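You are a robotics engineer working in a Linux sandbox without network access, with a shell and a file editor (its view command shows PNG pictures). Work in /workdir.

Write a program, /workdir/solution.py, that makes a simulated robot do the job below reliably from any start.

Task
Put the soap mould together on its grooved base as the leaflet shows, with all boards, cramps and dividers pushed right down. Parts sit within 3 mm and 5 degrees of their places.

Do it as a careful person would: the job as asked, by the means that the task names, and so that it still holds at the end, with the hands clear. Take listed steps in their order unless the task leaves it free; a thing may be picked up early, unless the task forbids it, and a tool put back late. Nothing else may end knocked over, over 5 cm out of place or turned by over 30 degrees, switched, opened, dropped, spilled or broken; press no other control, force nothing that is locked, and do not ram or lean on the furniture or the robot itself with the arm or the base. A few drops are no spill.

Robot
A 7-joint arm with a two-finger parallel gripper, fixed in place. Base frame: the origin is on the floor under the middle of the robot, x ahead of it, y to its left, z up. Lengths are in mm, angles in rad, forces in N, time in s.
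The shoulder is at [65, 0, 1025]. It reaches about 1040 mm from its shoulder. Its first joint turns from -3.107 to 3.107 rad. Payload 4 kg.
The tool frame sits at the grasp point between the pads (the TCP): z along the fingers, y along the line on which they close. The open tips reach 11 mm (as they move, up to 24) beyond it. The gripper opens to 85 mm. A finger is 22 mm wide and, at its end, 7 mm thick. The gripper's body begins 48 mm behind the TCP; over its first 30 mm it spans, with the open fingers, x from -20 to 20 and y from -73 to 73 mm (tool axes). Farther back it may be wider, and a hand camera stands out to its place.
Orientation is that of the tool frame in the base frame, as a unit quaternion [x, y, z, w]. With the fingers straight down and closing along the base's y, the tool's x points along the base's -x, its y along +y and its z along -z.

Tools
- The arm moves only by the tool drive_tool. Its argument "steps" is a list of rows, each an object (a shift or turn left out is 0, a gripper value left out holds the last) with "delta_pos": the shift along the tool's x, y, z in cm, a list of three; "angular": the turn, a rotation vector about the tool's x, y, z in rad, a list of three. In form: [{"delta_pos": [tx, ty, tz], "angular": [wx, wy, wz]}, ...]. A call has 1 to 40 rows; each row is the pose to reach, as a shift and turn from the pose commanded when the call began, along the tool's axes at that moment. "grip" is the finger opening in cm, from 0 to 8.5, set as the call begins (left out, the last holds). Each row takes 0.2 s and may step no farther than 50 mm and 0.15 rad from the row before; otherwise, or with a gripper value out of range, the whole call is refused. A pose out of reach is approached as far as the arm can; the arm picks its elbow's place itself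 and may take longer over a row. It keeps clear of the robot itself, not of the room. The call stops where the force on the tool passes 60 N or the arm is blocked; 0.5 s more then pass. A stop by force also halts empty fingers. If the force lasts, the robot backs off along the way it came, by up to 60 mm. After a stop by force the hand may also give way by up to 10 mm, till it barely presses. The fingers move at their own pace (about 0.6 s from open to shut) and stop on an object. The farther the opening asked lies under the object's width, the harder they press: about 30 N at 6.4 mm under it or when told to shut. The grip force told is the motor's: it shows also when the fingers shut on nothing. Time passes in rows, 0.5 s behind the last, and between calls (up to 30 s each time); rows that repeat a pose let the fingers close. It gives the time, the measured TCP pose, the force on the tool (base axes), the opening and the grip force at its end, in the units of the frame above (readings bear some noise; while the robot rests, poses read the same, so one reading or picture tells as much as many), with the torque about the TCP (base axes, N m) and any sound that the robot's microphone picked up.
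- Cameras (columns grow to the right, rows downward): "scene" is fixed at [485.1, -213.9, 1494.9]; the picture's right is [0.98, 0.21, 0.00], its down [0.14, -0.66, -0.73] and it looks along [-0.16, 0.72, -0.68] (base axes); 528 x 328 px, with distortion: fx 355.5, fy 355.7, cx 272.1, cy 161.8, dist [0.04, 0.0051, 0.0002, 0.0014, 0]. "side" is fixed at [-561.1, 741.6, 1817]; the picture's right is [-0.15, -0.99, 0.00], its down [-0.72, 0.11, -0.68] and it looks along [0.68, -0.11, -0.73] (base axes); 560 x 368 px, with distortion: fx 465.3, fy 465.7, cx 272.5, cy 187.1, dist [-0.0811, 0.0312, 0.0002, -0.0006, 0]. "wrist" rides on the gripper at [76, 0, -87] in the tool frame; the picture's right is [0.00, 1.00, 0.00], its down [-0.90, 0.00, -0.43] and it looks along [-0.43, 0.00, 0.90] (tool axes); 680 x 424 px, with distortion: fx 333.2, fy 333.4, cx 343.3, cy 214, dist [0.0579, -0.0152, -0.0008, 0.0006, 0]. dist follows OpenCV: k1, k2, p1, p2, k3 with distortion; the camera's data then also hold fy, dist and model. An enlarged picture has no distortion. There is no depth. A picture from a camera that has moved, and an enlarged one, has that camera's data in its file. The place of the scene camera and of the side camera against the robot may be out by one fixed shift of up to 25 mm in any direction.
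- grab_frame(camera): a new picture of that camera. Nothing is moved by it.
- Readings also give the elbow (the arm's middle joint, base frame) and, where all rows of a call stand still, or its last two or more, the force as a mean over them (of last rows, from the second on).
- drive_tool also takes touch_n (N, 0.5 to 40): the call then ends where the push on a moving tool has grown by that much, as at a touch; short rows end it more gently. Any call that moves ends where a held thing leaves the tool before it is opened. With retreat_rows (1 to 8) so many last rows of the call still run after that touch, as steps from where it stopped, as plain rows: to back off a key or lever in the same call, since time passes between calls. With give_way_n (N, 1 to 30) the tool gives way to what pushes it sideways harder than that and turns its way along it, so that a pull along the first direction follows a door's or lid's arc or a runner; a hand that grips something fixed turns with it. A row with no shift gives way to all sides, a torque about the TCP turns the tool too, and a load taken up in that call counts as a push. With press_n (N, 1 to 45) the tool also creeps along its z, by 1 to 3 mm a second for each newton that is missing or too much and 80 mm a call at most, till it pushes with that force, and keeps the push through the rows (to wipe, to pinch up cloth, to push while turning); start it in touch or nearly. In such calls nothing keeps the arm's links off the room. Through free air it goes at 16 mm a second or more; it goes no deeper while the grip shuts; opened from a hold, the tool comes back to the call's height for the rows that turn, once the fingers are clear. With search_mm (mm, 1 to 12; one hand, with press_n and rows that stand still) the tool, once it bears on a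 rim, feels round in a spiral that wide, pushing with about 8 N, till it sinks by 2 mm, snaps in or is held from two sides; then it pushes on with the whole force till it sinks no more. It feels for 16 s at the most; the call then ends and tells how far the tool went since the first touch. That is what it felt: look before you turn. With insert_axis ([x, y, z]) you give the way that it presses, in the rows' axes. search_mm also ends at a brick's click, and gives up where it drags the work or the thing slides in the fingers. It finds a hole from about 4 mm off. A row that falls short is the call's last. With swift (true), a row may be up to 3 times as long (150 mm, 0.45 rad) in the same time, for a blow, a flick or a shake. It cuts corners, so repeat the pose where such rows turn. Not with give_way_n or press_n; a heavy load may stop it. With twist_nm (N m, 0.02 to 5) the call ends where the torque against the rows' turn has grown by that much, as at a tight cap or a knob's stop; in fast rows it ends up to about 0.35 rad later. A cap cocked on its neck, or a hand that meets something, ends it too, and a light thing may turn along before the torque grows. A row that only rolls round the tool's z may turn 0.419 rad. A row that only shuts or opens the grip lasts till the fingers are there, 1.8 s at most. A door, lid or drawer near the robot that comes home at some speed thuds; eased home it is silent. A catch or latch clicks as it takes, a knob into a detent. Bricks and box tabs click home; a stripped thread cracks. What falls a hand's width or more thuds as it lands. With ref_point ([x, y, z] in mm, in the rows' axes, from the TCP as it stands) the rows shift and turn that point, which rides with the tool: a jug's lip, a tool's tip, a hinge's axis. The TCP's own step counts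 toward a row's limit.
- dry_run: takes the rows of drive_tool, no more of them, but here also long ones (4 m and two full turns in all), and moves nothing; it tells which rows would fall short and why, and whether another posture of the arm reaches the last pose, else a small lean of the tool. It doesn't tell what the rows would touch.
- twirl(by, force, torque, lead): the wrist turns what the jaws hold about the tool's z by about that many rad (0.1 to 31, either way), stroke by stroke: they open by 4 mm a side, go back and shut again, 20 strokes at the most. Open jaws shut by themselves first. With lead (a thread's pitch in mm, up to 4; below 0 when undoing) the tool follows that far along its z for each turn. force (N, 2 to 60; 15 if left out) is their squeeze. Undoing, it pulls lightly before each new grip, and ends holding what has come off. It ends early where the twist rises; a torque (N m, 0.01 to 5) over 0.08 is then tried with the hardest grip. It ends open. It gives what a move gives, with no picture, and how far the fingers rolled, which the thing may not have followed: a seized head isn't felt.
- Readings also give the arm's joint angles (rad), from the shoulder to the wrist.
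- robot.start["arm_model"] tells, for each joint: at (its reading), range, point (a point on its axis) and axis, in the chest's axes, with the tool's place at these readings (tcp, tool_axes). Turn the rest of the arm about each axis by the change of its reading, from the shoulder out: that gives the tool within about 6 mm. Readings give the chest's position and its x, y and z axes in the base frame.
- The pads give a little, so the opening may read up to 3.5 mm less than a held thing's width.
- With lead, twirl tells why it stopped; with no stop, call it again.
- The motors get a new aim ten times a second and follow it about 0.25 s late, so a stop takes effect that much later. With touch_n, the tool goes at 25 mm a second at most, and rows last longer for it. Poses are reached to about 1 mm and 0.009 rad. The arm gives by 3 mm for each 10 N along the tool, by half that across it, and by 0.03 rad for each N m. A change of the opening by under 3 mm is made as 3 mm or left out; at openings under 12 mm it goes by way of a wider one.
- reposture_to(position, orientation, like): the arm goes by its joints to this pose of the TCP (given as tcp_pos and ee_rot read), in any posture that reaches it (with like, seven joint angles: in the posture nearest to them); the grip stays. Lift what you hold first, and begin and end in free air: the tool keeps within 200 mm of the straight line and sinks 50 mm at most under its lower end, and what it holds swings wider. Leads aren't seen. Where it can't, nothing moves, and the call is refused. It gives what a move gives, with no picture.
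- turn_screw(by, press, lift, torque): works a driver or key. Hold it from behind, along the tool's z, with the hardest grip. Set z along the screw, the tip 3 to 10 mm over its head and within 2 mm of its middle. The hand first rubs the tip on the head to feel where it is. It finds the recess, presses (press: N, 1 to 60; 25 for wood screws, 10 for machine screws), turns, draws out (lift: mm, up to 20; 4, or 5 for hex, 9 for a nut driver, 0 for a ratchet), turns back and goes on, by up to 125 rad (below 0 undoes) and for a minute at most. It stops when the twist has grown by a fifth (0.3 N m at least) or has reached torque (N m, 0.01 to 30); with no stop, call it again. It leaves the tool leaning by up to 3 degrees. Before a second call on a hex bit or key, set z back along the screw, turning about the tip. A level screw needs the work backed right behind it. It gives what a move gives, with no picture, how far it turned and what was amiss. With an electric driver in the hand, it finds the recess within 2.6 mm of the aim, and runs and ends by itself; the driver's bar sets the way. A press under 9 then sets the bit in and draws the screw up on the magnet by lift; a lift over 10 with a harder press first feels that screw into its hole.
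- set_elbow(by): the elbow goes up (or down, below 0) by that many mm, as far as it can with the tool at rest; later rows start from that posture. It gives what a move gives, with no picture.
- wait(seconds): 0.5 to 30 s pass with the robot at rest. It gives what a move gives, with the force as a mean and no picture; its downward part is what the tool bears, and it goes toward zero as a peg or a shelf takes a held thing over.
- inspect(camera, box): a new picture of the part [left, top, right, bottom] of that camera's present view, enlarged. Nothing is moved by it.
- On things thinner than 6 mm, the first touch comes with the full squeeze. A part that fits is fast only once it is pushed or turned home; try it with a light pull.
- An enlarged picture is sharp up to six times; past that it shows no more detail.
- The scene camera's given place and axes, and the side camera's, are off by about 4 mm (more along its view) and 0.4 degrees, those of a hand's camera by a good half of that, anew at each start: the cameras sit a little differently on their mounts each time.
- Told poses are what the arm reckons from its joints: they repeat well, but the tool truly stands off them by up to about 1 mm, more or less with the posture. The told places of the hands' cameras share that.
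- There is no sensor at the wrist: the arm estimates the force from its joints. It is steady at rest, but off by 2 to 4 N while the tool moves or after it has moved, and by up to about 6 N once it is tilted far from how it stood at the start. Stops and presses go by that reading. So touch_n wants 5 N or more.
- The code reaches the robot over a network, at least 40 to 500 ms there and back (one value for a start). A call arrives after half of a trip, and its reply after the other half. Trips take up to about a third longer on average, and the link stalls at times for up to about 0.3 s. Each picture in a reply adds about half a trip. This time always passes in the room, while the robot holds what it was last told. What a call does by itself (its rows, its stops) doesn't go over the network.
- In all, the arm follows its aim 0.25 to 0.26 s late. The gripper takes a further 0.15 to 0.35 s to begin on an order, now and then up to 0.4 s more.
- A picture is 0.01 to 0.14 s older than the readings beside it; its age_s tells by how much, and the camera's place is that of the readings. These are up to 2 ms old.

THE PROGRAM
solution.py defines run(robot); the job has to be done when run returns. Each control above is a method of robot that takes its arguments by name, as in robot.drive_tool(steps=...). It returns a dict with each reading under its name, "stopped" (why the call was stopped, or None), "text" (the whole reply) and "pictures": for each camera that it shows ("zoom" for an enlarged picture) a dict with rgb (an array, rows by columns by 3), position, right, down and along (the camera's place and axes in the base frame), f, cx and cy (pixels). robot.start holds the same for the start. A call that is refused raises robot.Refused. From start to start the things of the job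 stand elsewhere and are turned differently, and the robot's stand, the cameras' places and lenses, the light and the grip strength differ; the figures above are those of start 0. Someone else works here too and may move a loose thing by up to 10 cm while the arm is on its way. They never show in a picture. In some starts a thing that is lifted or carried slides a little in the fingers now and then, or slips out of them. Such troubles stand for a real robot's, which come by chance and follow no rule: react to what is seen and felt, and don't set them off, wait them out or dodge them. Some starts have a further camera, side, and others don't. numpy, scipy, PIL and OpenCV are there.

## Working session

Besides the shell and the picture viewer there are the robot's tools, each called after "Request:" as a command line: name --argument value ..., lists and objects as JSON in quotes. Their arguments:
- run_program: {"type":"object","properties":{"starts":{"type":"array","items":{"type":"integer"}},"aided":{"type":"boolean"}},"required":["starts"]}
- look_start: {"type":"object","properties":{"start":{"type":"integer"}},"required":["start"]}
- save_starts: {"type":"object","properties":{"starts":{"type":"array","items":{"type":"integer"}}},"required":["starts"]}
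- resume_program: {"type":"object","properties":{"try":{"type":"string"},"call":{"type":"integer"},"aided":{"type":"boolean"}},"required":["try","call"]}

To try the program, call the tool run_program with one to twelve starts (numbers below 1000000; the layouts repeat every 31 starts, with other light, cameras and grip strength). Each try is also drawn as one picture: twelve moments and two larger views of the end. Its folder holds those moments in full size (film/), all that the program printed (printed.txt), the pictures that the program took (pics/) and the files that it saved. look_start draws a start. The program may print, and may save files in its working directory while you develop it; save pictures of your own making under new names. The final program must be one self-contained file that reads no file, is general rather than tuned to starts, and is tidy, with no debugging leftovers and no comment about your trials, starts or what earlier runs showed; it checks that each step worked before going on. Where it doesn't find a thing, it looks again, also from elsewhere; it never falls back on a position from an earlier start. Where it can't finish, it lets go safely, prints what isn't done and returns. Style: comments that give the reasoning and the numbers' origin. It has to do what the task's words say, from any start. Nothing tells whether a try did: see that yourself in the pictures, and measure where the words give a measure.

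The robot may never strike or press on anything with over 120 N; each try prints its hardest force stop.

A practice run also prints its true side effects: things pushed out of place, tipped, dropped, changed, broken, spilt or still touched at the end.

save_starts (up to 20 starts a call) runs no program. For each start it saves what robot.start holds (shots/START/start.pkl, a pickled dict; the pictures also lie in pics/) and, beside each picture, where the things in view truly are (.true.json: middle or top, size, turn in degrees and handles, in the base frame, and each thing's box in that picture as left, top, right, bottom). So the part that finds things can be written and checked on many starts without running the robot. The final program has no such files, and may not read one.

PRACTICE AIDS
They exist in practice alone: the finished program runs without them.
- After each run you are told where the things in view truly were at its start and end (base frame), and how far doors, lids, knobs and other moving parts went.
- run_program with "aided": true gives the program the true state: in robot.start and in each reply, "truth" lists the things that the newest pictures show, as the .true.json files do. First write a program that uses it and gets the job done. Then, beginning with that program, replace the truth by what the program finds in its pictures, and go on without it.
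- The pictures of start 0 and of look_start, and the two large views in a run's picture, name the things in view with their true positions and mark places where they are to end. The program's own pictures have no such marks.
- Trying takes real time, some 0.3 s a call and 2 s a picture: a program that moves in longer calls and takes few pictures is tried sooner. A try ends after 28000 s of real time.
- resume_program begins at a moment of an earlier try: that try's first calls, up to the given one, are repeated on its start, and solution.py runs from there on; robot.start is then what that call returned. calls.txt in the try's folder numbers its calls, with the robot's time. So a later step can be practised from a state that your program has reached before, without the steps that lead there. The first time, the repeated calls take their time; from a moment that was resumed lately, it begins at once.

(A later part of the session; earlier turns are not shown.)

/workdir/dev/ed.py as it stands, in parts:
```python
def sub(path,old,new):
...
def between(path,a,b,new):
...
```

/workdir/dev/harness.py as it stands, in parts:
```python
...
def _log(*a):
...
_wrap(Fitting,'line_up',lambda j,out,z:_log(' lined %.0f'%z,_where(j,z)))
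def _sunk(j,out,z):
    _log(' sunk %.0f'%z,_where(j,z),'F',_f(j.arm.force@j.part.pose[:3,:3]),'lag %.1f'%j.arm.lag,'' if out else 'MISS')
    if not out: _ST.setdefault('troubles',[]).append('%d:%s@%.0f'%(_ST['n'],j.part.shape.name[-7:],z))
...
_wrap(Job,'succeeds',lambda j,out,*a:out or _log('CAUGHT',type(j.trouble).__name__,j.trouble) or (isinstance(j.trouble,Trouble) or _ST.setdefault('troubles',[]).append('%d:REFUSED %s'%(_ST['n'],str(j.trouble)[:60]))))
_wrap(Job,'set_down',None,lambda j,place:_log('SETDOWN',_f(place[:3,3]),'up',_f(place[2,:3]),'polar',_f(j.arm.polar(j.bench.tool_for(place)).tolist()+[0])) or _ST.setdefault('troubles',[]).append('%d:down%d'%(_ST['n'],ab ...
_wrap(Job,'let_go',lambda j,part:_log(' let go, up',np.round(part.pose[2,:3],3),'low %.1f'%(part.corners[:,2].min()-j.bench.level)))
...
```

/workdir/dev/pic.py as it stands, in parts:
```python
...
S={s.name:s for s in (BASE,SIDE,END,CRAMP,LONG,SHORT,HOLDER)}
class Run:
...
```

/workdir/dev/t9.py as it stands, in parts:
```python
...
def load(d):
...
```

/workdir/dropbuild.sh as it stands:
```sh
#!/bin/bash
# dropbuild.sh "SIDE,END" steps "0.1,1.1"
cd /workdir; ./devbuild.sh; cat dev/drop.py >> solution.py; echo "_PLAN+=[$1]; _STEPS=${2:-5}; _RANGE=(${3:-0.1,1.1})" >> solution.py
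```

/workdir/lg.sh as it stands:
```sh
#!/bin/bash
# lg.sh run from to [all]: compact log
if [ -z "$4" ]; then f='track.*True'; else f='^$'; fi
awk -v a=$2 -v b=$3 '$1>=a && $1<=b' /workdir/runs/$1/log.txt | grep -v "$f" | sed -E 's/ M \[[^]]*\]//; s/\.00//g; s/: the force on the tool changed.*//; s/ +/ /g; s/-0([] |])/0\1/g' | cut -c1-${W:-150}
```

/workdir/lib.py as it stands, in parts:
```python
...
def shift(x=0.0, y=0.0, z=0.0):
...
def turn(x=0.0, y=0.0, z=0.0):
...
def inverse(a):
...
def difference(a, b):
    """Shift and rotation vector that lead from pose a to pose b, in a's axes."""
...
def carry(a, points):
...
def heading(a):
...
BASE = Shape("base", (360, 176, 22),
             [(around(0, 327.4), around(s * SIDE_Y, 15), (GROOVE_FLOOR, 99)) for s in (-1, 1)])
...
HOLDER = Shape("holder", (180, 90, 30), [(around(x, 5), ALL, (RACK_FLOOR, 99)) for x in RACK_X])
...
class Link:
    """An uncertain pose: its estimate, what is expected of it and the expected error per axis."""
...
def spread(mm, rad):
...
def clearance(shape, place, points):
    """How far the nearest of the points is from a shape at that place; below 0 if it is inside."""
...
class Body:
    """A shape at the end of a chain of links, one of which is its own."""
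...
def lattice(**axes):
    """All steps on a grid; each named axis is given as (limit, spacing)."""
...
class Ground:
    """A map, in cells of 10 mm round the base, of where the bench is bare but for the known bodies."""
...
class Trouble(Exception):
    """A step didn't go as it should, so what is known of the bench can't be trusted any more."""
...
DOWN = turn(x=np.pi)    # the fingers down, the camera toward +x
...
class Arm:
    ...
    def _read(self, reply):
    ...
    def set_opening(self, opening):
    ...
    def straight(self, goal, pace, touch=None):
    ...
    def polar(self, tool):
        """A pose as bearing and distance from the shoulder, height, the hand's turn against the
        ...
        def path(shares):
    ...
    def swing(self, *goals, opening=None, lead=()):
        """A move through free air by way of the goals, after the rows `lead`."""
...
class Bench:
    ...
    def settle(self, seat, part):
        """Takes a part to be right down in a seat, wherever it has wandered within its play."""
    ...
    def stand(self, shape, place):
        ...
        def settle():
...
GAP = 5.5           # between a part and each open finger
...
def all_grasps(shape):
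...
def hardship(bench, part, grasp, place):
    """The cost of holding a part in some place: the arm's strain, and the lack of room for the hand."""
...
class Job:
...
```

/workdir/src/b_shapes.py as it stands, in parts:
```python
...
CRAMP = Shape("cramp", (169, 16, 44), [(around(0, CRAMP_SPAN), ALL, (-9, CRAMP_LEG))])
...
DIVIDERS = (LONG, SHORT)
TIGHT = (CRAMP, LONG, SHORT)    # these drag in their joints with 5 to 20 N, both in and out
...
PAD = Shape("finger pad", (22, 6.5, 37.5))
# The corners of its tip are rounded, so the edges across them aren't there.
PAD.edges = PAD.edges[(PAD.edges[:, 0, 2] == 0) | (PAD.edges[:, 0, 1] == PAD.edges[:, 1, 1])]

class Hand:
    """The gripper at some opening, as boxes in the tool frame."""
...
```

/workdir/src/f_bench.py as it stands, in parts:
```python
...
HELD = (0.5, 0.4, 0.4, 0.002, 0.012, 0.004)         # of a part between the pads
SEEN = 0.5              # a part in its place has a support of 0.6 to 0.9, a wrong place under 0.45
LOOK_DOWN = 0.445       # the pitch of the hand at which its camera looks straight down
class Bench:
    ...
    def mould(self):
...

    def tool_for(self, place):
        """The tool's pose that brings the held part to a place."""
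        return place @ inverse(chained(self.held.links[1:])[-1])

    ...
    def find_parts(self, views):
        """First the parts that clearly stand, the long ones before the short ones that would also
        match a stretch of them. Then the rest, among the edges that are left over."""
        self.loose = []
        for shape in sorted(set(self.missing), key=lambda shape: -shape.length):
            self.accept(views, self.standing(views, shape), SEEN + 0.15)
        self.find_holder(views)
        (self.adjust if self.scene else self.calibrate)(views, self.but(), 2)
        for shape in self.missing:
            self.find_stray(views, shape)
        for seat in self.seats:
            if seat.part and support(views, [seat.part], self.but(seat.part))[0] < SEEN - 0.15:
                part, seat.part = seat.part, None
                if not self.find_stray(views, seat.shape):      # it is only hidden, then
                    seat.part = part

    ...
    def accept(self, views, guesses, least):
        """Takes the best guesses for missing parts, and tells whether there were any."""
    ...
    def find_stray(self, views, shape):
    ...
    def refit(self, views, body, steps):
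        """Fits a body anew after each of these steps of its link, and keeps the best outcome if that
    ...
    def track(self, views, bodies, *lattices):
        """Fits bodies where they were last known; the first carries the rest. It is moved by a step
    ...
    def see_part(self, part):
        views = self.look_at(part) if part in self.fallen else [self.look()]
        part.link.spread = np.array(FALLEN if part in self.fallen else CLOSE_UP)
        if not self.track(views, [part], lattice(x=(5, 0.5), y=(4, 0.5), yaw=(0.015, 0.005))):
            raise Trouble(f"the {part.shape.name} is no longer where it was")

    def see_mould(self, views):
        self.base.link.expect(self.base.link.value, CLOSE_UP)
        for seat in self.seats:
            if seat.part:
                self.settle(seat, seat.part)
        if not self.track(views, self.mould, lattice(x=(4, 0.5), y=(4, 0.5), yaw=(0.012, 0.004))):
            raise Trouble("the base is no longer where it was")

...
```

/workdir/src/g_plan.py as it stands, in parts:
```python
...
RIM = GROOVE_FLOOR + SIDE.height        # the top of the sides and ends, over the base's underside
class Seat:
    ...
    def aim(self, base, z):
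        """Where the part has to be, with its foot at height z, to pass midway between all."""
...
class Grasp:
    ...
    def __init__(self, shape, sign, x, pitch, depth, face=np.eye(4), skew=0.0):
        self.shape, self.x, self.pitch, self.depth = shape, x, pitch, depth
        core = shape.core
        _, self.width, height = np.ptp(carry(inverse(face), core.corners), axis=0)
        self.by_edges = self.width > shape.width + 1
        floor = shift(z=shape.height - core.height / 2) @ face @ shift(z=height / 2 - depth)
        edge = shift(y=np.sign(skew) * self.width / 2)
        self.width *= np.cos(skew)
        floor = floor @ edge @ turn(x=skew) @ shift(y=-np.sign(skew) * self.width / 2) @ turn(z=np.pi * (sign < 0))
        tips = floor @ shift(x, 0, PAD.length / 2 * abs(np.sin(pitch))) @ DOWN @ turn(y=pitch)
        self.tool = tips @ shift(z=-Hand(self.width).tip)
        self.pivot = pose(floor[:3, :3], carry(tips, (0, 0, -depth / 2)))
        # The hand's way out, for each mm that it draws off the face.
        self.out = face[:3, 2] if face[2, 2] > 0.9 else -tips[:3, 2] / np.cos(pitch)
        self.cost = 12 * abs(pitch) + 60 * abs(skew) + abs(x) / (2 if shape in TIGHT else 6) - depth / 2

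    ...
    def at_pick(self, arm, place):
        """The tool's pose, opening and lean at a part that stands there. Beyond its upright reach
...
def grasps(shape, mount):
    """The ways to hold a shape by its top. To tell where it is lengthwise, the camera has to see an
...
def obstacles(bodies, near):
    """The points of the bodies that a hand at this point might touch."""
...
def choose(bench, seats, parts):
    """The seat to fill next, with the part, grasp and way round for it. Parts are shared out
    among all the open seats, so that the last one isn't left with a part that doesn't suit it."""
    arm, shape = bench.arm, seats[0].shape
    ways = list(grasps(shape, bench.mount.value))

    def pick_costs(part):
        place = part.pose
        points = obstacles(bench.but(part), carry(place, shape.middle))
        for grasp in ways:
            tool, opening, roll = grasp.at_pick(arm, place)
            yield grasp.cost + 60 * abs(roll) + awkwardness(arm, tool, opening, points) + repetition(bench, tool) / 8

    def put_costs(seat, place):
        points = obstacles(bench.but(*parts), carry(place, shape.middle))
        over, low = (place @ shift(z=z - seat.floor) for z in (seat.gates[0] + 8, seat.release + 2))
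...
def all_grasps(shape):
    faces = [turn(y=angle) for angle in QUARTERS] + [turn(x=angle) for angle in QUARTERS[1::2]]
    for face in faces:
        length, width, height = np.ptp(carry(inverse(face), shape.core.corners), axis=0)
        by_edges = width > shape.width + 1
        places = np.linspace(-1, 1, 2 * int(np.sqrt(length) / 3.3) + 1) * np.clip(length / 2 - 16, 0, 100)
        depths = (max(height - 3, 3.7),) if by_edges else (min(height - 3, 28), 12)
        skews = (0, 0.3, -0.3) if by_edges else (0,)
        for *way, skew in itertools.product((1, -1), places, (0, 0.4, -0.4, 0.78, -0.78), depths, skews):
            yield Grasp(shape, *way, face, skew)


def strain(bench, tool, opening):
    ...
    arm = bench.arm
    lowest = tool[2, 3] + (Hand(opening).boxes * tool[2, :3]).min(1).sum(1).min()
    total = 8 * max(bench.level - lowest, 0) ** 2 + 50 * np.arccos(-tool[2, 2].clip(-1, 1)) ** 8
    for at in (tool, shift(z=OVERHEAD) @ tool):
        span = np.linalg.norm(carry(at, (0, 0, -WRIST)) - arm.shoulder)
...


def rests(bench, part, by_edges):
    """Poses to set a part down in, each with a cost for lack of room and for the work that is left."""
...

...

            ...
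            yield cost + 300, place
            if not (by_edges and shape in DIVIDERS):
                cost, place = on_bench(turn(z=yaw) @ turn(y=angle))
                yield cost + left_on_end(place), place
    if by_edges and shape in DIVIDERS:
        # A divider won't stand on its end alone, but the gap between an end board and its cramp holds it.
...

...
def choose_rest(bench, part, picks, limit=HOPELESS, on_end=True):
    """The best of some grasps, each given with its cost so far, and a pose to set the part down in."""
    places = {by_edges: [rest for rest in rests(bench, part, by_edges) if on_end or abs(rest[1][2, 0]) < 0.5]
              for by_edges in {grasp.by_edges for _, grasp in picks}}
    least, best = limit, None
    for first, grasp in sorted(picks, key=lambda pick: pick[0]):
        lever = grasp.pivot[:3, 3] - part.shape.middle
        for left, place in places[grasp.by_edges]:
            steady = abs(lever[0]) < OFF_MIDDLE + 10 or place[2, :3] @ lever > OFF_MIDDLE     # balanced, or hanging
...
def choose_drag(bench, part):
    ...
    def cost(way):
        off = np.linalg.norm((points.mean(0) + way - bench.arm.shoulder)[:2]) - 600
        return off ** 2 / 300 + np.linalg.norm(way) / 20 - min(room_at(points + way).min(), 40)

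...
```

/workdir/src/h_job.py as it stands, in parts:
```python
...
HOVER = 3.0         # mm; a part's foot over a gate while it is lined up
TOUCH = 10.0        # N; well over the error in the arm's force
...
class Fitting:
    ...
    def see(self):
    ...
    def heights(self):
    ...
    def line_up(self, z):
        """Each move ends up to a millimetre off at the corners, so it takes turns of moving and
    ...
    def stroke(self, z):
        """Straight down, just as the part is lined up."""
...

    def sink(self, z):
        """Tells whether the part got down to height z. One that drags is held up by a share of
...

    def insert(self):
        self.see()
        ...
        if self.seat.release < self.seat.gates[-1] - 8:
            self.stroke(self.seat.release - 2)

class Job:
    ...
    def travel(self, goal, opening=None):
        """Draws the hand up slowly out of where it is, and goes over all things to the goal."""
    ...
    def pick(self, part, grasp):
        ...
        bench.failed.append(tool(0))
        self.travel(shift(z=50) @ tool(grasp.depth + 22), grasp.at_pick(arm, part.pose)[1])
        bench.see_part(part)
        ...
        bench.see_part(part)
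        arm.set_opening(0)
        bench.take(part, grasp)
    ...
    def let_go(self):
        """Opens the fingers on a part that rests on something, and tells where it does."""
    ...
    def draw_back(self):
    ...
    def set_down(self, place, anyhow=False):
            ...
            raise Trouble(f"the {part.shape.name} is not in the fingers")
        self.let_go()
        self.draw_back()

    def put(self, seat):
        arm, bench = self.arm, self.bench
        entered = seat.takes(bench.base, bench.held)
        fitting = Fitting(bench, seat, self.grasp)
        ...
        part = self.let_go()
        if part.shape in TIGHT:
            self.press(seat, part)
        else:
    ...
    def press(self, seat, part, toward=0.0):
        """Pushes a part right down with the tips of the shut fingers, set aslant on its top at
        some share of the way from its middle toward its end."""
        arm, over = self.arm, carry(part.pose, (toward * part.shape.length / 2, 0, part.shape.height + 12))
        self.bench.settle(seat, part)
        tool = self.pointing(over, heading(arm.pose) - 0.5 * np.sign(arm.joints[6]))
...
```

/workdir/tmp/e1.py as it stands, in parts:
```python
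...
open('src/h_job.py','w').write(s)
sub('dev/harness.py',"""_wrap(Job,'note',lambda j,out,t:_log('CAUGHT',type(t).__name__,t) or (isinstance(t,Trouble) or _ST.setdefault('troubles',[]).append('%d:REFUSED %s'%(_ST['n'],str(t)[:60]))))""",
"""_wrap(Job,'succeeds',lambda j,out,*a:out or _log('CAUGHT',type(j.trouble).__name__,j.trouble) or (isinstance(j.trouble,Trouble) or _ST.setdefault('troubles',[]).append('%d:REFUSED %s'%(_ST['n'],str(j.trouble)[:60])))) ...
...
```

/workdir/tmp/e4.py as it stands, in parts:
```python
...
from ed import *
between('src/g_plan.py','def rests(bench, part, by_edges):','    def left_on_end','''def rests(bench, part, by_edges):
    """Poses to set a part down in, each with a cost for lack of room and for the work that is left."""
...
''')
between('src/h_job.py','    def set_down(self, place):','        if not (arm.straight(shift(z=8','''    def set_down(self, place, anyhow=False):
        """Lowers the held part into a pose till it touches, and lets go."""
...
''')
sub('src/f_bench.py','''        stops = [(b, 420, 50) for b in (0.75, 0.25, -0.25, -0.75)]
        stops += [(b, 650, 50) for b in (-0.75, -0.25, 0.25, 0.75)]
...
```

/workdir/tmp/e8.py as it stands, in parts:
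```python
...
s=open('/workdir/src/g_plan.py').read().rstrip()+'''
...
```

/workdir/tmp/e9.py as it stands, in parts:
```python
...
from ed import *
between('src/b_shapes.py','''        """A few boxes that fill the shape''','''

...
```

```bash
cd /workdir && cp -r src bak/src_036 && cat > tmp/e.py <<'E'
import sys; sys.path.insert(0,'dev')
from ed import *
# --- 4: later gates
between('src/h_job.py','    def sink(self, z):','    def insert(self):','''    def sink(self, z, lag=np.inf):
        """Tells whether the part got down to height z. One that drags is held up by a share of
        each stroke, and so gets more of them, as long as it stays level and within that lag."""
        for _ in range(4 if self.part.shape in DIVIDERS else 1):
            self.stroke(z)
            self.see()
            if self.heights().max() < z + 2.5 or np.ptp(self.heights()) > 3.5 or self.arm.lag > lag:
                break
        return self.heights().max() < z + 4

    def pass_gate(self, gate):
        arm, through = self.arm, max(gate - 8, self.seat.release)
        z = back = gate + HOVER
        lag, inward = np.inf, 0.0
        if gate < self.seat.gates[0]:
            # The part drags by now. Lifted, it would take others along; pushed, it drifts off from the robot.
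            self.sink(z)
            z, back, lag = self.heights().mean(), gate + 0.5, arm.lag
            inward = -np.cos(heading(self.part.pose) - arm.polar(arm.pose)[0])
        self.bias = shift(0.25 * inward)
        for tries, across in enumerate((0, 0.8, -0.8, 0, 0), 1):
            self.line_up(z)
            self.bias = np.eye(4)
            if self.part.shape is CRAMP and gate < RIM:
                return self.stroke(self.seat.release)
            tool = self.bench.tool_for(self.aim(through))
            if clearance(Hand(arm.opening), tool, obstacles(self.bench.mould, tool[:3, 3])) < -1.5:
                raise Trouble(f"the {self.part.shape.name} has slid too deep between the fingers")
            if self.sink(through, lag + 4 * tries):
                return
            # Lifting frees a corner that has caught. The next try keeps a little farther from it.
            self.bias = shift(0.6 * inward + np.clip(np.diff(self.heights())[0] / 4, -0.7, 0.7), across)
            arm.straight(shift(z=arm.lag + 2) @ arm.aim, 4)
            z = back
        raise Trouble(f"the {self.part.shape.name} doesn't go down")

''')
sub('src/f_bench.py','''        if not self.track(views, self.mould, lattice(x=(4, 0.5), y=(4, 0.5), yaw=(0.012, 0.004))):
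''','''        steps = lattice(x=(4, 0.5), y=(4, 0.5), yaw=(0.012, 0.004))
        # All but the base and the sides may be riding up with a divider that is being lifted.
        if not (self.track(views, self.mould, steps) or self.track(views, self.mould[:3], steps)):
''')
# --- 5: pressing
sub('src/h_job.py','self.stroke(self.seat.release - 2)','self.stroke(self.seat.release - 4)')
sub('src/h_job.py','''        if part.shape in TIGHT:
            self.press(seat, part)''','''        if seat.release > seat.floor:
            self.press(seat, part)''')
sub('src/h_job.py','''        arm, over = self.arm, carry(part.pose, (toward * part.shape.length / 2, 0, part.shape.height + 12))
''','''        arm, x = self.arm, toward * part.shape.length / 2
        if part.shape not in TIGHT:     # between the dividers, which stand 15 mm over a board
            x = np.copysign(30 if abs(x) < 65 else 100, x)
        over = carry(part.pose, (x, 0, part.shape.height + 12))
''')
# --- 3: by-edge grasps
sub('src/g_plan.py','''        tips = floor @ shift(x, 0, PAD.length / 2 * abs(np.sin(pitch))) @ DOWN @ turn(y=pitch)
''','''        rise = (PAD.length / 2 - TIP_RADIUS) * abs(np.sin(pitch)) + TIP_RADIUS * (1 - np.cos(pitch))
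        tips = floor @ shift(x, 0, rise) @ DOWN @ turn(y=pitch)
''')
sub('src/b_shapes.py','''# The corners of its tip are rounded, so the edges across them aren't there.
''','''TIP_RADIUS = 4.0        # the corners of its tip are rounded, so the edges across them aren't there
''')
sub('src/g_plan.py','(max(height - 3, 3.7),) if by_edges','(max(height - 3, 5), height + 6) if by_edges')
sub('src/g_plan.py','max(bench.level - lowest, 0) ** 2','max(bench.level - 3 - lowest, 0) ** 2')
# --- gap for all dividers on end
sub('src/g_plan.py','def rests(bench, part, by_edges):','def rests(bench, part):')
sub('src/g_plan.py','if not (by_edges and shape in DIVIDERS):','if shape not in DIVIDERS:')
sub('src/g_plan.py','    if by_edges and shape in DIVIDERS:','    if shape in DIVIDERS:')
between('src/g_plan.py','    places = {by_edges:','    least, best = limit','''    places = [rest for rest in rests(bench, part) if on_end or abs(rest[1][2, 0]) < 0.5]
''')
sub('src/g_plan.py','places[grasp.by_edges]','places')
sub('src/g_plan.py','''        self.by_edges = self.width > shape.width + 1
''','')
sub('src/g_plan.py','np.linalg.norm(way) / 20','abs(np.linalg.norm(way) - 90) / 10')
# --- 2: caged regrasp
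sub('src/f_bench.py','''    def tool_for(self, place):''','''    def straddled(self, part):
        """Whether the open fingers stand on both sides of a part."""
        return clearance(part.shape, part.pose, [carry(self.arm.pose, (0, 0, Hand(self.arm.opening).tip - 2))]) < 3

    def tool_for(self, place):''')
sub('src/g_plan.py','''    ways = list(grasps(shape, bench.mount.value))
''','''    ways = list(grasps(shape, bench.mount.value))
    if bench.straddled(parts[0]):       # the hand can't turn round then
        ways = [grasp for grasp in ways if (inverse(arm.pose) @ parts[0].pose @ grasp.tool)[1, 1] > 0]
''')
between('src/h_job.py','        self.travel(shift(z=50) @ tool(grasp.depth + 22)','        arm.set_opening(0)','''        if bench.straddled(part):
            arm.straight(tool(0), 4)
        else:
            self.travel(shift(z=50) @ tool(grasp.depth + 22), grasp.at_pick(arm, part.pose)[1])
            bench.see_part(part)
            arm.swing(tool(grasp.depth + 8))
            bench.see_part(part)
            if arm.straight(tool(0), 4, TOUCH) and difference(arm.pose, tool(0))[2] > 2 + 0.3 * grasp.depth:
                raise Trouble(f"the fingers met something beside the {part.shape.name}")
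            bench.see_part(part)
''')
sub('src/h_job.py','''        self.let_go()
        self.draw_back()

    def put''','''        self.let_go()
        # A divider is too thin to stand alone, so the open fingers stay by it and change their hold there.
        if not (part.shape in DIVIDERS and part.upright):
            self.draw_back()

    def put''')
# --- 1: refit fallbacks
sub('src/f_bench.py','''        if not self.track(views, [part], lattice(x=(5, 0.5), y=(4, 0.5), yaw=(0.015, 0.005))):
''','''        if not (self.track(views, [part], lattice(x=(5, 0.5), y=(4, 0.5), yaw=(0.015, 0.005)))
                or part in self.fallen and self.refit(views, part, LEANS)):
''')
sub('src/f_bench.py','''SEEN = 0.5  ''','''LEANS = lattice(roll=(0.07, 0.07), pitch=(0.07, 0.07))      # how a part may settle once it is let go
SEEN = 0.5  ''')
sub('src/f_bench.py','''        match a stretch of them. Then the rest, among the edges that are left over."""
        self.loose = []
''','''        match a stretch of them. Then those that lie as they did, and the rest among the edges left over."""
        lain, self.loose = self.fallen.intersection(self.loose), []
''')
sub('src/f_bench.py','''        for shape in self.missing:
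            self.find_stray(views, shape)''','''        self.accept(views, [part for part in lain if self.refit(views, part, LEANS)], SEEN + 0.1)
        for shape in self.missing:
            self.find_stray(views, shape)''')
sub('dev/harness.py',"lambda j,place:_log('SETDOWN'","lambda j,place,**k:_log('SETDOWN'")
sub('dev/harness.py',"def _sunk(j,out,z):","def _sunk(j,out,z,*a):")
E
python3 tmp/e.py && grep -n "by_edges" src/*.py dev/harness.py; ./dropbuild.sh "LONG,SHORT" 5 "0.25,0.95"
```

```text
src/g_plan.py:206:        by_edges = width > shape.width + 1
src/g_plan.py:208:        depths = (max(height - 3, 5), height + 6) if by_edges else (min(height - 3, 28), 12)
src/g_plan.py:209:        skews = (0, 0.3, -0.3) if by_edges else (0,)
```

Request:
run_program --starts '[2,3,4,6,10,15]' --aided true

```text
start 2: the program ran to its end; ended at 770 s after 650 calls; force stops 0; side effects: none; picture: runs/037_start2/film.png
truly, at the start (base frame, mm): grooved mould base middle [473.0, 441.0, 753.0], turned -39.0 degrees; long mould side middle [291.0, 584.0, 773.0], turned 50.0 degrees; short mould end middle [210.0, 741.0, 770.0], turned 40.0 degrees; dark wooden cramp middle [471.0, 235.0, 764.0], turned 64.0 degrees; long mould side middle [283.0, 661.0, 773.0], turned 49.0 degrees; short mould end middle [132.0, 637.0, 770.0], turned 121.0 degrees; dark wooden cramp middle [280.0, 387.0, 764.0], turned 15.0 degrees; long white divider middle [639.0, 201.0, 785.0], turned 53.0 degrees; short white divider middle [675.0, 174.0, 785.0], turned -37.0 degrees; short white divider middle [711.0, 147.0, 785.0], turned -37.0 degrees; short white divider middle [747.0, 120.0, 785.0], turned -37.0 degrees; divider holder middle [693.0, 160.0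, 757.0], turned -37.0 degrees; leaflet middle [650.0, 589.0, 875.0], turned -46.0 degrees
truly, at the end (base frame, mm): grooved mould base middle [473.0, 441.0, 753.0], turned -39.0 degrees; long mould side middle [434.0, 393.0, 788.0], turned -39.0 degrees; short mould end middle [378.0, 519.0, 792.0], turned -39.0 degrees; dark wooden cramp middle [588.0, 349.0, 809.0], turned -39.0 degrees; long mould side middle [512.0, 490.0, 788.0], turned 141.0 degrees; short mould end middle [569.0, 364.0, 792.0], turned 141.0 degrees; dark wooden cramp middle [358.0, 533.0, 809.0], turned -39.0 degrees; long white divider middle [473.0, 442.0, 799.0], turned 141.0 degrees; short white divider middle [473.0, 442.0, 799.0], turned -39.0 degrees; short white divider middle [427.0, 479.0, 799.0], turned 141.0 degrees; short white divider middle [519.0, 405.0, 799.0], turned -40.0 degrees; divider holder middle [693.0, 161.0, 757.0], turned -37.0 degrees; leaflet middle [650.0, 589.0, 875.0], turned -46.0 degrees
real 1043 s ['250:DROP divider 0.67', '288:down0', '313:down2', '438:DROP divider 0.64', '490:down2']

start 3: the program ran to its end; ended at 804 s after 692 calls; force stops 0; side effects: none; picture: runs/037_start3/film.png
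truly, at the start (base frame, mm): grooved mould base middle [510.0, 441.0, 741.0], turned -48.0 degrees; long mould side middle [360.0, 598.0, 761.0], turned 38.0 degrees; short mould end middle [248.0, 768.0, 758.0], turned 162.0 degrees; dark wooden cramp middle [428.0, 260.0, 752.0], turned 38.0 degrees; long mould side middle [327.0, 617.0, 761.0], turned 40.0 degrees; short mould end middle [256.0, 625.0, 758.0], turned 143.0 degrees; dark wooden cramp middle [312.0, 410.0, 752.0], turned 41.0 degrees; long white divider middle [642.0, 189.0, 773.0], turned 51.0 degrees; short white divider middle [676.0, 160.0, 773.0], turned -39.0 degrees; short white divider middle [711.0, 132.0, 773.0], turned -39.0 degrees; short white divider middle [746.0, 103.0, 773.0], turned -39.0 degrees
truly, at the end (base frame, mm): grooved mould base middle [510.0, 441.0, 741.0], turned -48.0 degrees; long mould side middle [556.0, 482.0, 776.0], turned 132.0 degrees; short mould end middle [593.0, 350.0, 780.0], turned 132.0 degrees; dark wooden cramp middle [610.0, 333.0, 798.0], turned 132.0 degrees; long mould side middle [465.0, 399.0, 776.0], turned -48.0 degrees; short mould end middle [428.0, 532.0, 780.0], turned -48.0 degrees; dark wooden cramp middle [412.0, 550.0, 797.0], turned -48.0 degrees; long white divider middle [510.0, 442.0, 787.0], turned -48.0 degrees; short white divider middle [550.0, 398.0, 787.0], turned 132.0 degrees; short white divider middle [510.0, 442.0, 787.0], turned 131.0 degrees; short white divider middle [470.0, 486.0, 787.0], turned 132.0 degrees; divider holder middle [702.0, 134.0, 745.0], turned -41.0 degrees; leaflet middle [775.0, 553.0, 863.0], turned -29.0 degrees
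real 1139 s ['49:ng side@15', '268:DROP divider 0.46', '293:drag', '335:down0', '360:down2', '420:DROP divider 0.32', '497:divider@69', '636:divider@69']

start 4: the program ran to its end; ended at 834 s after 605 calls; force stops 0; side effects: none; picture: runs/037_start4/film.png
truly, at the start (base frame, mm): grooved mould base middle [344.0, 476.0, 756.0], turned -40.0 degrees; long mould side middle [188.0, 625.0, 776.0], turned 47.0 degrees; short mould end middle [52.0, 607.0, 773.0], turned -30.0 degrees; dark wooden cramp middle [269.0, 316.0, 767.0], turned 45.0 degrees; long mould side middle [143.0, 629.0, 776.0], turned 49.0 degrees; short mould end middle [19.0, 743.0, 773.0], turned -80.0 degrees; dark wooden cramp middle [195.0, 441.0, 767.0], turned 48.0 degrees; long white divider middle [564.0, 306.0, 788.0], turned 49.0 degrees; short white divider middle [598.0, 276.0, 788.0], turned -41.0 degrees; short white divider middle [632.0, 247.0, 788.0], turned -41.0 degrees; short white divider middle [666.0, 218.0, 788.0], turned -41.0 degrees; leaflet middle [507.0, 781.0, 878.0], turned -26.0 degrees
truly, at the end (base frame, mm): grooved mould base middle [344.0, 476.0, 756.0], turned -40.0 degrees; long mould side middle [304.0, 427.0, 791.0], turned -40.0 degrees; short mould end middle [440.0, 397.0, 795.0], turned 140.0 degrees; dark wooden cramp middle [457.0, 382.0, 812.0], turned 140.0 degrees; long mould side middle [384.0, 523.0, 791.0], turned 140.0 degrees; short mould end middle [250.0, 554.0, 795.0], turned -40.0 degrees; dark wooden cramp middle [231.0, 569.0, 812.0], turned -40.0 degrees; long white divider middle [345.0, 476.0, 802.0], turned -39.0 degrees; short white divider middle [391.0, 438.0, 802.0], turned -40.0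 degrees; short white divider middle [345.0, 475.0, 802.0], turned -40.0 degrees; short white divider middle [299.0, 513.0, 802.0], turned -39.0 degrees; divider holder middle [615.0, 261.0, 760.0], turned -41.0 degrees
real 1111 s ['62:ng side@15', '273:DROP divider 0.70', '311:down0', '335:down2', '457:DROP divider 0.95']

start 6: the program ran to its end; ended at 1525 s after 708 calls; force stops 0; side effects: none; picture: runs/037_start6/film.png
truly, at the start (base frame, mm): grooved mould base middle [660.0, 180.0, 759.0], turned -87.0 degrees; long mould side middle [650.0, 414.0, 779.0], turned 9.0 degrees; short mould end middle [478.0, 542.0, 775.0], turned 158.0 degrees; dark wooden cramp middle [503.0, 173.0, 770.0], turned 2.0 degrees; long mould side middle [654.0, 468.0, 779.0], turned 7.0 degrees; short mould end middle [634.0, 628.0, 775.0], turned 111.0 degrees; dark wooden cramp middle [532.0, 277.0, 770.0], turned 5.0 degrees; long white divider middle [676.0, -59.0, 791.0], turned 20.0 degrees; short white divider middle [692.0, -101.0, 791.0], turned -70.0 degrees; short white divider middle [707.0, -143.0, 791.0], turned -70.0 degrees; short white divider middle [723.0, -185.0, 791.0], turned -70.0 degrees; divider holder middle [700.0, -122.0, 763.0], turned -70.0 degrees
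truly, at the end (base frame, mm): grooved mould base middle [660.0, 180.0, 759.0], turned -87.0 degrees; long mould side middle [721.0, 182.0, 794.0], turned 93.0 degrees; short mould end middle [653.0, 302.0, 797.0], turned -87.0 degrees; dark wooden cramp middle [668.0, 33.0, 815.0], turned 93.0 degrees; long mould side middle [598.0, 176.0, 794.0], turned -87.0 degrees; short mould end middle [666.0, 57.0, 797.0], turned 93.0 degrees; dark wooden cramp middle [652.0, 326.0, 815.0], turned 93.0 degrees; long white divider middle [668.0, 38.0, 891.0], turned -87.0 degrees; short white divider middle [692.0, -101.0, 791.0], turned -70.0 degrees; short white divider middle [707.0, -143.0, 791.0], turned -70.0 degrees; short white divider middle [723.0, -185.0, 791.0], turned -70.0 degrees; leaflet middle [1005.0, 303.0, 880.0], turned -74.0 degrees
The mould is not finished: a long divider is not to be found. Parts not in place: long divider, short divider, short divider, short divider.
real 1344 s ['234:DROP divider 0.67', '272:down0', '288:long divider is no longer where it was', '321:a long divider is not to be found', '353:a long divider is not to be found', '384:a long divider is not to be found', '415:a long divider is not to be found', '446:a long divider is not to be found', '477:a long divider is not to be found', '508:a long divider is not to be found', '532:a long divider is not to be found', '564:a long divider is not to be found', '588:a long divider is not to be found', '619:a long divider is not to be found', '650:a long divider is not to be found', '681:a long divider is not to be found', '705:a long divider is not to be found']

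start 10: the program ran to its end; ended at 3753 s after 2524 calls; force stops 0; side effects: none; picture: runs/037_start10/film.png
truly, at the start (base frame, mm): grooved mould base middle [425.0, 427.0, 756.0], turned -49.0 degrees; long mould side middle [234.0, 537.0, 776.0], turned 46.0 degrees; short mould end middle [104.0, 583.0, 773.0], turned -167.0 degrees; dark wooden cramp middle [381.0, 217.0, 767.0], turned 44.0 degrees; long mould side middle [193.0, 548.0, 776.0], turned 46.0 degrees; short mould end middle [166.0, 719.0, 773.0], turned -148.0 degrees; dark wooden cramp middle [247.0, 277.0, 767.0], turned 51.0 degrees; long white divider middle [574.0, 226.0, 788.0], turned 45.0 degrees; short white divider middle [606.0, 194.0, 788.0], turned -45.0 degrees; short white divider middle [638.0, 162.0, 788.0], turned -45.0 degrees; short white divider middle [669.0, 130.0, 788.0], turned -45.0 degrees
truly, at the end (base frame, mm): grooved mould base middle [425.0, 427.0, 756.0], turned -49.0 degrees; long mould side middle [378.0, 387.0, 791.0], turned -49.0 degrees; short mould end middle [108.0, 569.0, 752.0], turned 160.0 degrees; dark wooden cramp middle [381.0, 217.0, 767.0], turned 44.0 degrees; long mould side middle [472.0, 468.0, 791.0], turned 131.0 degrees; short mould end middle [166.0, 719.0, 773.0], turned -148.0 degrees; dark wooden cramp middle [247.0, 277.0, 767.0], turned 51.0 degrees; long white divider middle [574.0, 226.0, 788.0], turned 45.0 degrees; short white divider middle [606.0, 194.0, 788.0], turned -45.0 degrees; short white divider middle [638.0, 162.0, 788.0], turned -45.0 degrees; short white divider middle [669.0, 130.0, 788.0], turned -45.0 degrees
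s not finished: the short end is not in the fingers. Parts not in place: short end, short end, cramp, cramp, long divider, short divider, short divider, short divider.
real 3668 s ['95:row 9: held thing left tool; commanded p', '125:arm falls short', '149:down1', '174:down1', '199:down1', '224:down1', '249:down1', '274:down1', '299:down1', '300:row 13: held thing left tool; commanded ', '301:down1', '304:short end is not in fingers', '306:short end is not in fingers', '307:short end is not in fingers', '359:down1', '384:down1', '409:down1', '434:down1', '459:down1', '484:down1', '509:down1', '534:down1', '559:down1', '584:down1', "596:a short end can't be set up", '626:arm falls short', '650:down1', '675:down1', '700:down1', '725:down1', '750:down1', '775:down1', '776:row 11: held thing left tool; commanded ', '777:down1', '780:short end is not in fingers', '782:short end is not in fingers', '783:short end is not in fingers', '835:down1', '860:down1', '885:down1', '910:down1', '935:down1', '960:down1', '985:down1', '1010:down1', '1035:down1', '1060:down1', "1072:a short end can't be set up", '1110:down1', '1135:down1', '1160:down1', '1185:down1', '1186:row 7: held thing left tool; commanded p', '1187:down1', '1190:short end is not in fingers', '1192:short end is not in fingers', '1193:short end is not in fingers', '1223:arm falls short', '1247:down1', '1272:down1', '1297:down1', '1322:down1', '1347:down1', '1372:down1', '1397:down1', '1422:down1', '1447:down1', '1472:down1', "1484:a short end can't be set up", '1522:down1', '1547:down1', '1572:down1', '1597:down1', '1622:down1', '1647:down1', '1672:down1', '1697:down1', '1722:down1', '1747:down1', "1759:a short end can't be set up", '1797:down1', '1822:down1', '1847:down1', '1872:down1', '1897:down1', '1922:down1', '1947:down1',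 '1972:down1', '1997:down1', '2022:down1', "2034:a short end can't be set up", '2072:down1', '2097:down1', '2122:down1', '2123:row 8: held thing left tool; commanded p', '2124:down1', '2127:short end is not in fingers', '2129:short end is not in fingers', '2130:short end is not in fingers', '2182:down1', '2208:down1', '2233:down1', '2258:down1', '2283:down1', '2308:down1', '2333:down1', '2358:down1', '2383:down1', '2408:down1', "2420:a short end can't be set up", '2450:arm falls short', '2474:down1', '2499:down1', '2500:row 5: held thing left tool; commanded p', '2501:down1', '2504:short end is not in fingers', '2506:short end is not in fingers', '2507:short end is not in fingers']

start 15: the program ran to its end; ended at 1269 s after 992 calls; force stops 0; side effects: none; picture: runs/037_start15/film.png
truly, at the start (base frame, mm): grooved mould base middle [480.0, 447.0, 746.0], turned -38.0 degrees; long mould side middle [324.0, 616.0, 766.0], turned 47.0 degrees; short mould end middle [118.0, 581.0, 763.0], turned 7.0 degrees; dark wooden cramp middle [411.0, 230.0, 757.0], turned -124.0 degrees; long mould side middle [244.0, 583.0, 766.0], turned 49.0 degrees; short mould end middle [75.0, 665.0, 763.0], turned -55.0 degrees; dark wooden cramp middle [259.0, 393.0, 757.0], turned 36.0 degrees; long white divider middle [638.0, 216.0, 778.0], turned 70.0 degrees; short white divider middle [680.0, 201.0, 778.0], turned -20.0 degrees; short white divider middle [723.0, 186.0, 778.0], turned -20.0 degrees; short white divider middle [765.0, 171.0, 778.0], turned -20.0 degrees
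truly, at the end (base frame, mm): grooved mould base middle [480.0, 448.0, 746.0], turned -38.0 degrees; long mould side middle [441.0, 399.0, 781.0], turned -38.0 degrees; short mould end middle [382.0, 523.0, 785.0], turned -38.0 degrees; dark wooden cramp middle [596.0, 358.0, 802.0], turned 142.0 degrees; long mould side middle [517.0, 497.0, 781.0], turned 142.0 degrees; short mould end middle [577.0, 373.0, 785.0], turned 142.0 degrees; dark wooden cramp middle [363.0, 537.0, 802.0], turned 142.0 degrees; long white divider middle [480.0, 448.0, 792.0], turned 142.0 degrees; short white divider middle [433.0, 483.0, 792.0], turned -38.0 degrees; short white divider middle [526.0, 412.0, 792.0], turned 142.0 degrees; short white divider middle [480.0, 448.0, 792.0], turned 142.0 degrees; divider holder middle [714.0, 186.0, 750.0], turned -20.0 degrees; leaflet middle [702.0, 571.0, 868.0], turned -50.0 degrees
real 1616 s ['245:DROP divider 0.78', '298:divider@69', '313:divider@69', '339:divider@69', '365:divider@69', '391:divider@69', "392:long divider doesn't go down", '393:down2', '449:down2', '574:divider@49', '605:DROP divider 0.34', '638:fingers met something beside short divid', '663:drag', '720:short divider is not in fingers', '747:drag', '789:down0', '814:down2', '830:short divider has shifted in fingers', '916:short divider is no longer where it was']
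```

```bash
cd /workdir && W=210 ./lg.sh 037_start10 85 205 | grep -v "drive" | grep -v "truth-est"
```

```text
 94 161.5 PUT short end [-122.5 0.0 22.0]
 95 164.7 TROUBLE the arm stopped (stopped in row 9: the held thing left the tool; the commanded pose is now the measured one)
 95 164.7 CAUGHT Trouble the arm stopped (stopped in row 9: the held thing left the tool; the commanded pose is now the measured one)
 102 181.8 repos {'position': [149.95387184071797, 409.88555086238443, 1104.9449640049415], 'like': [1.351168883817274, -0.05225755569234858, 0.0, 1.8179729377095772, -05764755587585192, 0.9309656136810767, 086
 125 230.6 TROUBLE the arm falls short
 135 256.6 EXAMINE short end True [153.7 588.7 751.9] up [-0. 1. 0.] miss [-0.73536269 0.30911044 0.11595681]
 135 256.6 SURVEY level 745.4 mount [-0.07 1.25 3.30|0 0 -3] [('base', [425.0, 427.0, 745.0], 131), ('long divider', [574.0, 226.0, 753.0], -135), ('cramp', [380.0, 217.0, 745.0], -46), ('short end', [166.0, 71
 135 256.6 PICK short end [126.3 589.9 751.8] x 0.0 pitch 0 depth 11000000000001 roll 0
 137 265.0 repos {'position': [245.2, 469.6999999999999, 1035.5], 'like': [1.1922202247322602, 0.1974734496340027, 0.0, 1.7736034555907425, -070860422847803875, 0.7271055278733777, 09619610097679055], 'orientat
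 149 275.9 SETDOWN [81.8 556.1 752.4] up [0.0 1.0 0.0] polar [1.5 570.2 769.6 0.5 -0.0 0.0 0.0]
 160 294.4 let go, up [02 1. 03] low 6.8
 161 296.3 PICK short end [81.9 555.2 759.6] x 0.0 pitch 0 depth 20000000000001 roll 0
 174 310.0 SETDOWN [81.8 556.1 752.7] up [0.0 1.0 0.0] polar [1.5 570.8 765.2 0.5 0.0 -0.0 0.0]
 185 328.6 let go, up [-0. 1. 0.] low 1.4
 186 330.6 PICK short end [81.3 557.2 752.8] x 0.0 pitch 0 depth 20000000000001 roll 0
 199 344.3 SETDOWN [81.8 556.1 751.4] up [0.0 1.0 0.0] polar [1.5 570.3 764.5 0.5 0.0 0.0 0.0]
```

```bash
cd /workdir && cat dev/pic.py; cat dev/ground.py; python3 dev/ground.py 037_start10; ls runs/037_start10 | head -30
```

```text
from viz import *
import glob,os
S={s.name:s for s in (BASE,SIDE,END,CRAMP,LONG,SHORT,HOLDER)}
class Run:
    def __init__(s,d):
        s.d='runs/'+d; s.start,s.REC,s.FITS=pickle.load(open(s.d+'/rec.pkl','rb'))
        s.FILES=sorted([f for f in glob.glob(s.d+'/pics/*.png') if '/000_' not in f],key=lambda f:int(os.path.basename(f).split('_')[0]))
    def picture(s,n):
        c,P=list(s.REC[n-1][2]['pictures'].items())[0]; P=dict(P)
        P['rgb']=cv2.imread(s.FILES[sum(1 for r in s.REC[:n] if r[2].get('pictures'))-1])[...,::-1]; return P
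    def arm(s,n):
        import types
        a=Arm(types.SimpleNamespace(start=s.start)); a._read([r[2] for r in s.REC[:n] if 'tcp_pos' in r[2]][-1]); return a
    def view(s,n):
        f=[x for x in s.FITS if x[0]==n]; a=s.arm(n); P=s.picture(n)
        return View(P,[Link(f[-1][1] if f else camera_pose(P),POSTURE)],a.limbs if s.REC[n-1][1]['camera']=='scene' else [a.hand])
    def bodies(s,n,k=-1):
        return [Body(S[a],[Link(p,POSTURE)]) for a,p in [x for x in s.FITS if x[0]==n][k][2]]
    def truth(s,n): return [(t['name'],np.round(t['centre'],1)) for t in s.REC[n-1][2].get('truth') or []]
# draws the first survey's ground map of runs (needs ground.pkl)
import pickle,sys,cv2,numpy as np
ims=[]
for d in sys.argv[1:]:
    bare,corner,bodies,sh=pickle.load(open('runs/%s/ground.pkl'%d,'rb'))
    im=cv2.cvtColor(cv2.resize(bare.T.astype(np.uint8)*140,None,fx=2,fy=2,interpolation=0),8)
    for c in bodies: cv2.polylines(im,[cv2.convexHull(((c[:,:2]-corner)/5).astype(np.int32))],True,(0,255,255))
    cv2.circle(im,tuple(((sh[:2]-corner)/5).astype(int).tolist()),5,(0,0,255),-1)
    ims.append(im[::-1])
ims+=[ims[0]*0]*(-len(ims)%4)
cv2.imwrite('tmp/a.png',np.vstack([np.hstack(ims[i:i+4]) for i in range(0,len(ims),4)]))
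calls.txt
film
film.png
ground.pkl
log.txt
pics
printed.txt
rec.pkl
solution.py
state_1073.pkl
state_1194.pkl
state_1485.pkl
state_1760.pkl
state_2035.pkl
state_2131.pkl
state_2421.pkl
state_308.pkl
state_597.pkl
state_784.pkl
state_96.pkl
```

```bash
cd /workdir && cat > dev/off.py <<'E'
# offline bench from a state file
import sys; sys.path.insert(0,'dev')
from pic import *
import types,lib
def offbench(run,state,n):
    r=Run(run); s=pickle.load(open('runs/%s/state_%d.pkl'%(run,state),'rb'))
    j=Job(types.SimpleNamespace(start=r.start)); b=j.bench; j.arm._read([x[2] for x in r.REC[:n] if 'tcp_pos' in x[2]][-1])
    b.mount.value=s['mount']; b.top=Link(s['top'],spread(.7,.002)); b.base=b.stand(BASE,s['base']); b.holder=None if s['holder'] is None else b.stand(HOLDER,s['holder'])
    for seat,(place,p) in zip(b.seats,s['seats']):
        seat.place=place
        if p is not None: b.settle(seat,Body(seat.shape,[Link(p)]))
    g=b.ground=Ground.__new__(Ground); g.corner=s['corner']; g.bare=np.unpackbits(s['bare'])[:161*161].reshape(161,161)>0
    f=[x for x in r.FITS if x[0]>=n][0]
    for a,p in f[2][len(b.mould):]:
        if a!='holder': b.loose.append(b.stand(S[a],p))
    return r,j,b
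E
cat > tmp/q.py <<'E'
import sys; sys.path.insert(0,'dev')
from off import *
np.set_printoptions(precision=2,suppress=True)
r,j,b=offbench('037_start10',96,187)
part=[p for p in b.loose if not p.upright][0]; print(part.pose, b.bearing, j.arm.shoulder)
R=list(rests(b,part))
for c,p in R: print('%.0f'%c,p[:3,3].round(),p[2,:3].round(),end=' | ')
ways = [grasp for grasp in all_grasps(part.shape) if (part.pose @ grasp.tool)[2, 2] < -0.3 and clearance(Hand(grasp.width + 2 * GAP), grasp.tool, part.shape.outline) > 3]
P=sorted([(g.cost+hardship(b,part,g,part.pose),i) for i,g in enumerate(ways)])
print()
for c,i in [x for x in P if abs(ways[x[1]].pitch)>0.3][:14]:
    g=ways[i]; best=min((l+hardship(b,part,g,p),l) for l,p in R if abs(p[2,1])<.5 and (p@g.tool)[2,2]<-.3)
    print('%.0f'%c,g.x,g.pitch,g.depth,round(g.width),np.round(best))
E
python3 tmp/q.py
```

```text
[[ -0.43  -0.01   0.9   81.44]
 [  0.9   -0.     0.43 556.  ]
 [ -0.     1.     0.01 752.01]
 [  0.     0.     0.     1.  ]] 0.9687755165309397 [  59.9   -0.1 1024.8]
17 [152. 532. 745.] [0. 0. 1.] | 319 [114. 550. 752.] [0. 1. 0.] | 6205 [139. 524. 805.] [-1.  0.  0.] | 319 [159. 519. 752.] [ 0. -1. -0.] | 1273 [170. 569. 805.] [ 1.  0. -0.] | 17 [150. 517. 745.] [0. 0. 1.] | 317 [ 28. 617. 752.] [0. 1. 0.] | 3596 [145. 475. 805.] [-1.  0.  0.] | 317 [ 82. 613. 752.] [ 0. -1. -0.] | 7263 [149. 530. 805.] [ 1.  0. -0.] | 16 [132. 505. 745.] [0. 0. 1.] | 316 [ 82. 556. 752.] [0. 1. 0.] | 431 [168. 445. 805.] [-1.  0.  0.] | 316 [131. 580. 752.] [ 0. -1. -0.] | 309 [144. 495. 805.] [ 1.  0. -0.] | 16 [103. 523. 745.] [0. 0. 1.] | 316 [ 92. 560. 752.] [0. 1. 0.] | 90 [153. 474. 805.] [-1.  0.  0.] | 316 [123. 606. 752.] [ 0. -1. -0.] | 84 [107. 505. 805.] [ 1.  0. -0.] | 16 [107. 568. 745.] [0. 0. 1.] | 317 [ 34. 602.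 752.] [0. 1. 0.] | 84 [168. 562. 805.] [-1.  0.  0.] | 317 [ 38. 657. 752.] [ 0. -1. -0.] | 84 [113. 566. 805.] [ 1.  0. -0.] | 18 [122. 551. 745.] [0. 0. 1.] | 318 [ 67. 590. 752.] [0. 1. 0.] | 84 [163. 561. 805.] [-1.  0.  0.] | 318 [ 43. 640. 752.] [ 0. -1. -0.] | 941 [114. 537. 805.] [ 1.  0. -0.] | 17 [152. 532. 745.] [0. 0. 1.] | 319 [159. 519. 752.] [0. 1. 0.] | 1273 [170. 569. 805.] [-1.  0.  0.] | 319 [114. 550. 752.] [ 0. -1. -0.] | 6205 [139. 524. 805.] [ 1.  0. -0.] | 17 [150. 517. 745.] [0. 0. 1.] | 317 [ 82. 613. 752.] [0. 1. 0.] | 7263 [149. 530. 805.] [-1.  0.  0.] | 317 [ 28. 617. 752.] [ 0. -1. -0.] | 3596 [145. 475. 805.] [ 1.  0. -0.] | 16 [132. 505. 745.] [0. 0. 1.] | 316 [131. 580. 752.] [0. 1. 0.] | 309 [144. 495. 805.] [-1.  0.  0.] | 316 [ 82. 556. 752.] [ 0. -1. -0.] | 431 [168. 445. 805.] [ 1.  0. -0.] | 16 [103. 523. 745.] [0. 0. 1.] | 316 [123. 606. 752.] [0. 1. 0.] | 84 [107. 505. 805.] [-1.  0.  0.] | 316 [ 92. 560. 752.] [ 0. -1. -0.] | 90 [153. 474. 805.] [ 1.  0. -0.] | 16 [107. 568. 745.] [0. 0. 1.] | 317 [ 38. 657. 752.] [0. 1. 0.] | 84 [113. 566. 805.] [-1.  0.  0.] | 317 [ 34. 602. 752.] [ 0. -1. -0.] | 84 [168. 562. 805.] [ 1.  0. -0.] | 18 [122. 551. 745.] [0. 0. 1.] | 318 [ 43. 640. 752.] [0. 1. 0.] | 941 [114. 537. 805.] [-1.  0.  0.] | 318 [ 67. 590. 752.] [ 0. -1. -0.] | 84 [163. 561. 805.] [ 1.  0. -0.] | 
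-0 0.0 -0.4 11.00000000000001 55 [756. 309.]
2 -14.500000000000002 -0.4 11.00000000000001 55 [818. 309.]
4 -29.000000000000004 -0.4 11.00000000000001 55 [889. 309.]
4 0.0 0.4 11.00000000000001 55 [505. 309.]
7 -43.5 -0.4 11.00000000000001 55 [967. 309.]
7 14.499999999999996 0.4 11.00000000000001 55 [518. 309.]
9 28.999999999999993 0.4 11.00000000000001 55 [1805.  309.]
12 43.5 0.4 11.00000000000001 55 [6429.  309.]
19 0.0 0.4 11.00000000000001 55 [628. 431.]
22 14.499999999999996 0.4 11.00000000000001 55 [641. 431.]
24 28.999999999999993 0.4 11.00000000000001 55 [1928.  431.]
27 43.5 0.4 11.00000000000001 55 [6552.  431.]
39 14.499999999999996 -0.4 11.00000000000001 55 [703. 309.]
41 0.0 -0.4 20.00000000000001 55 [764. 309.]
```

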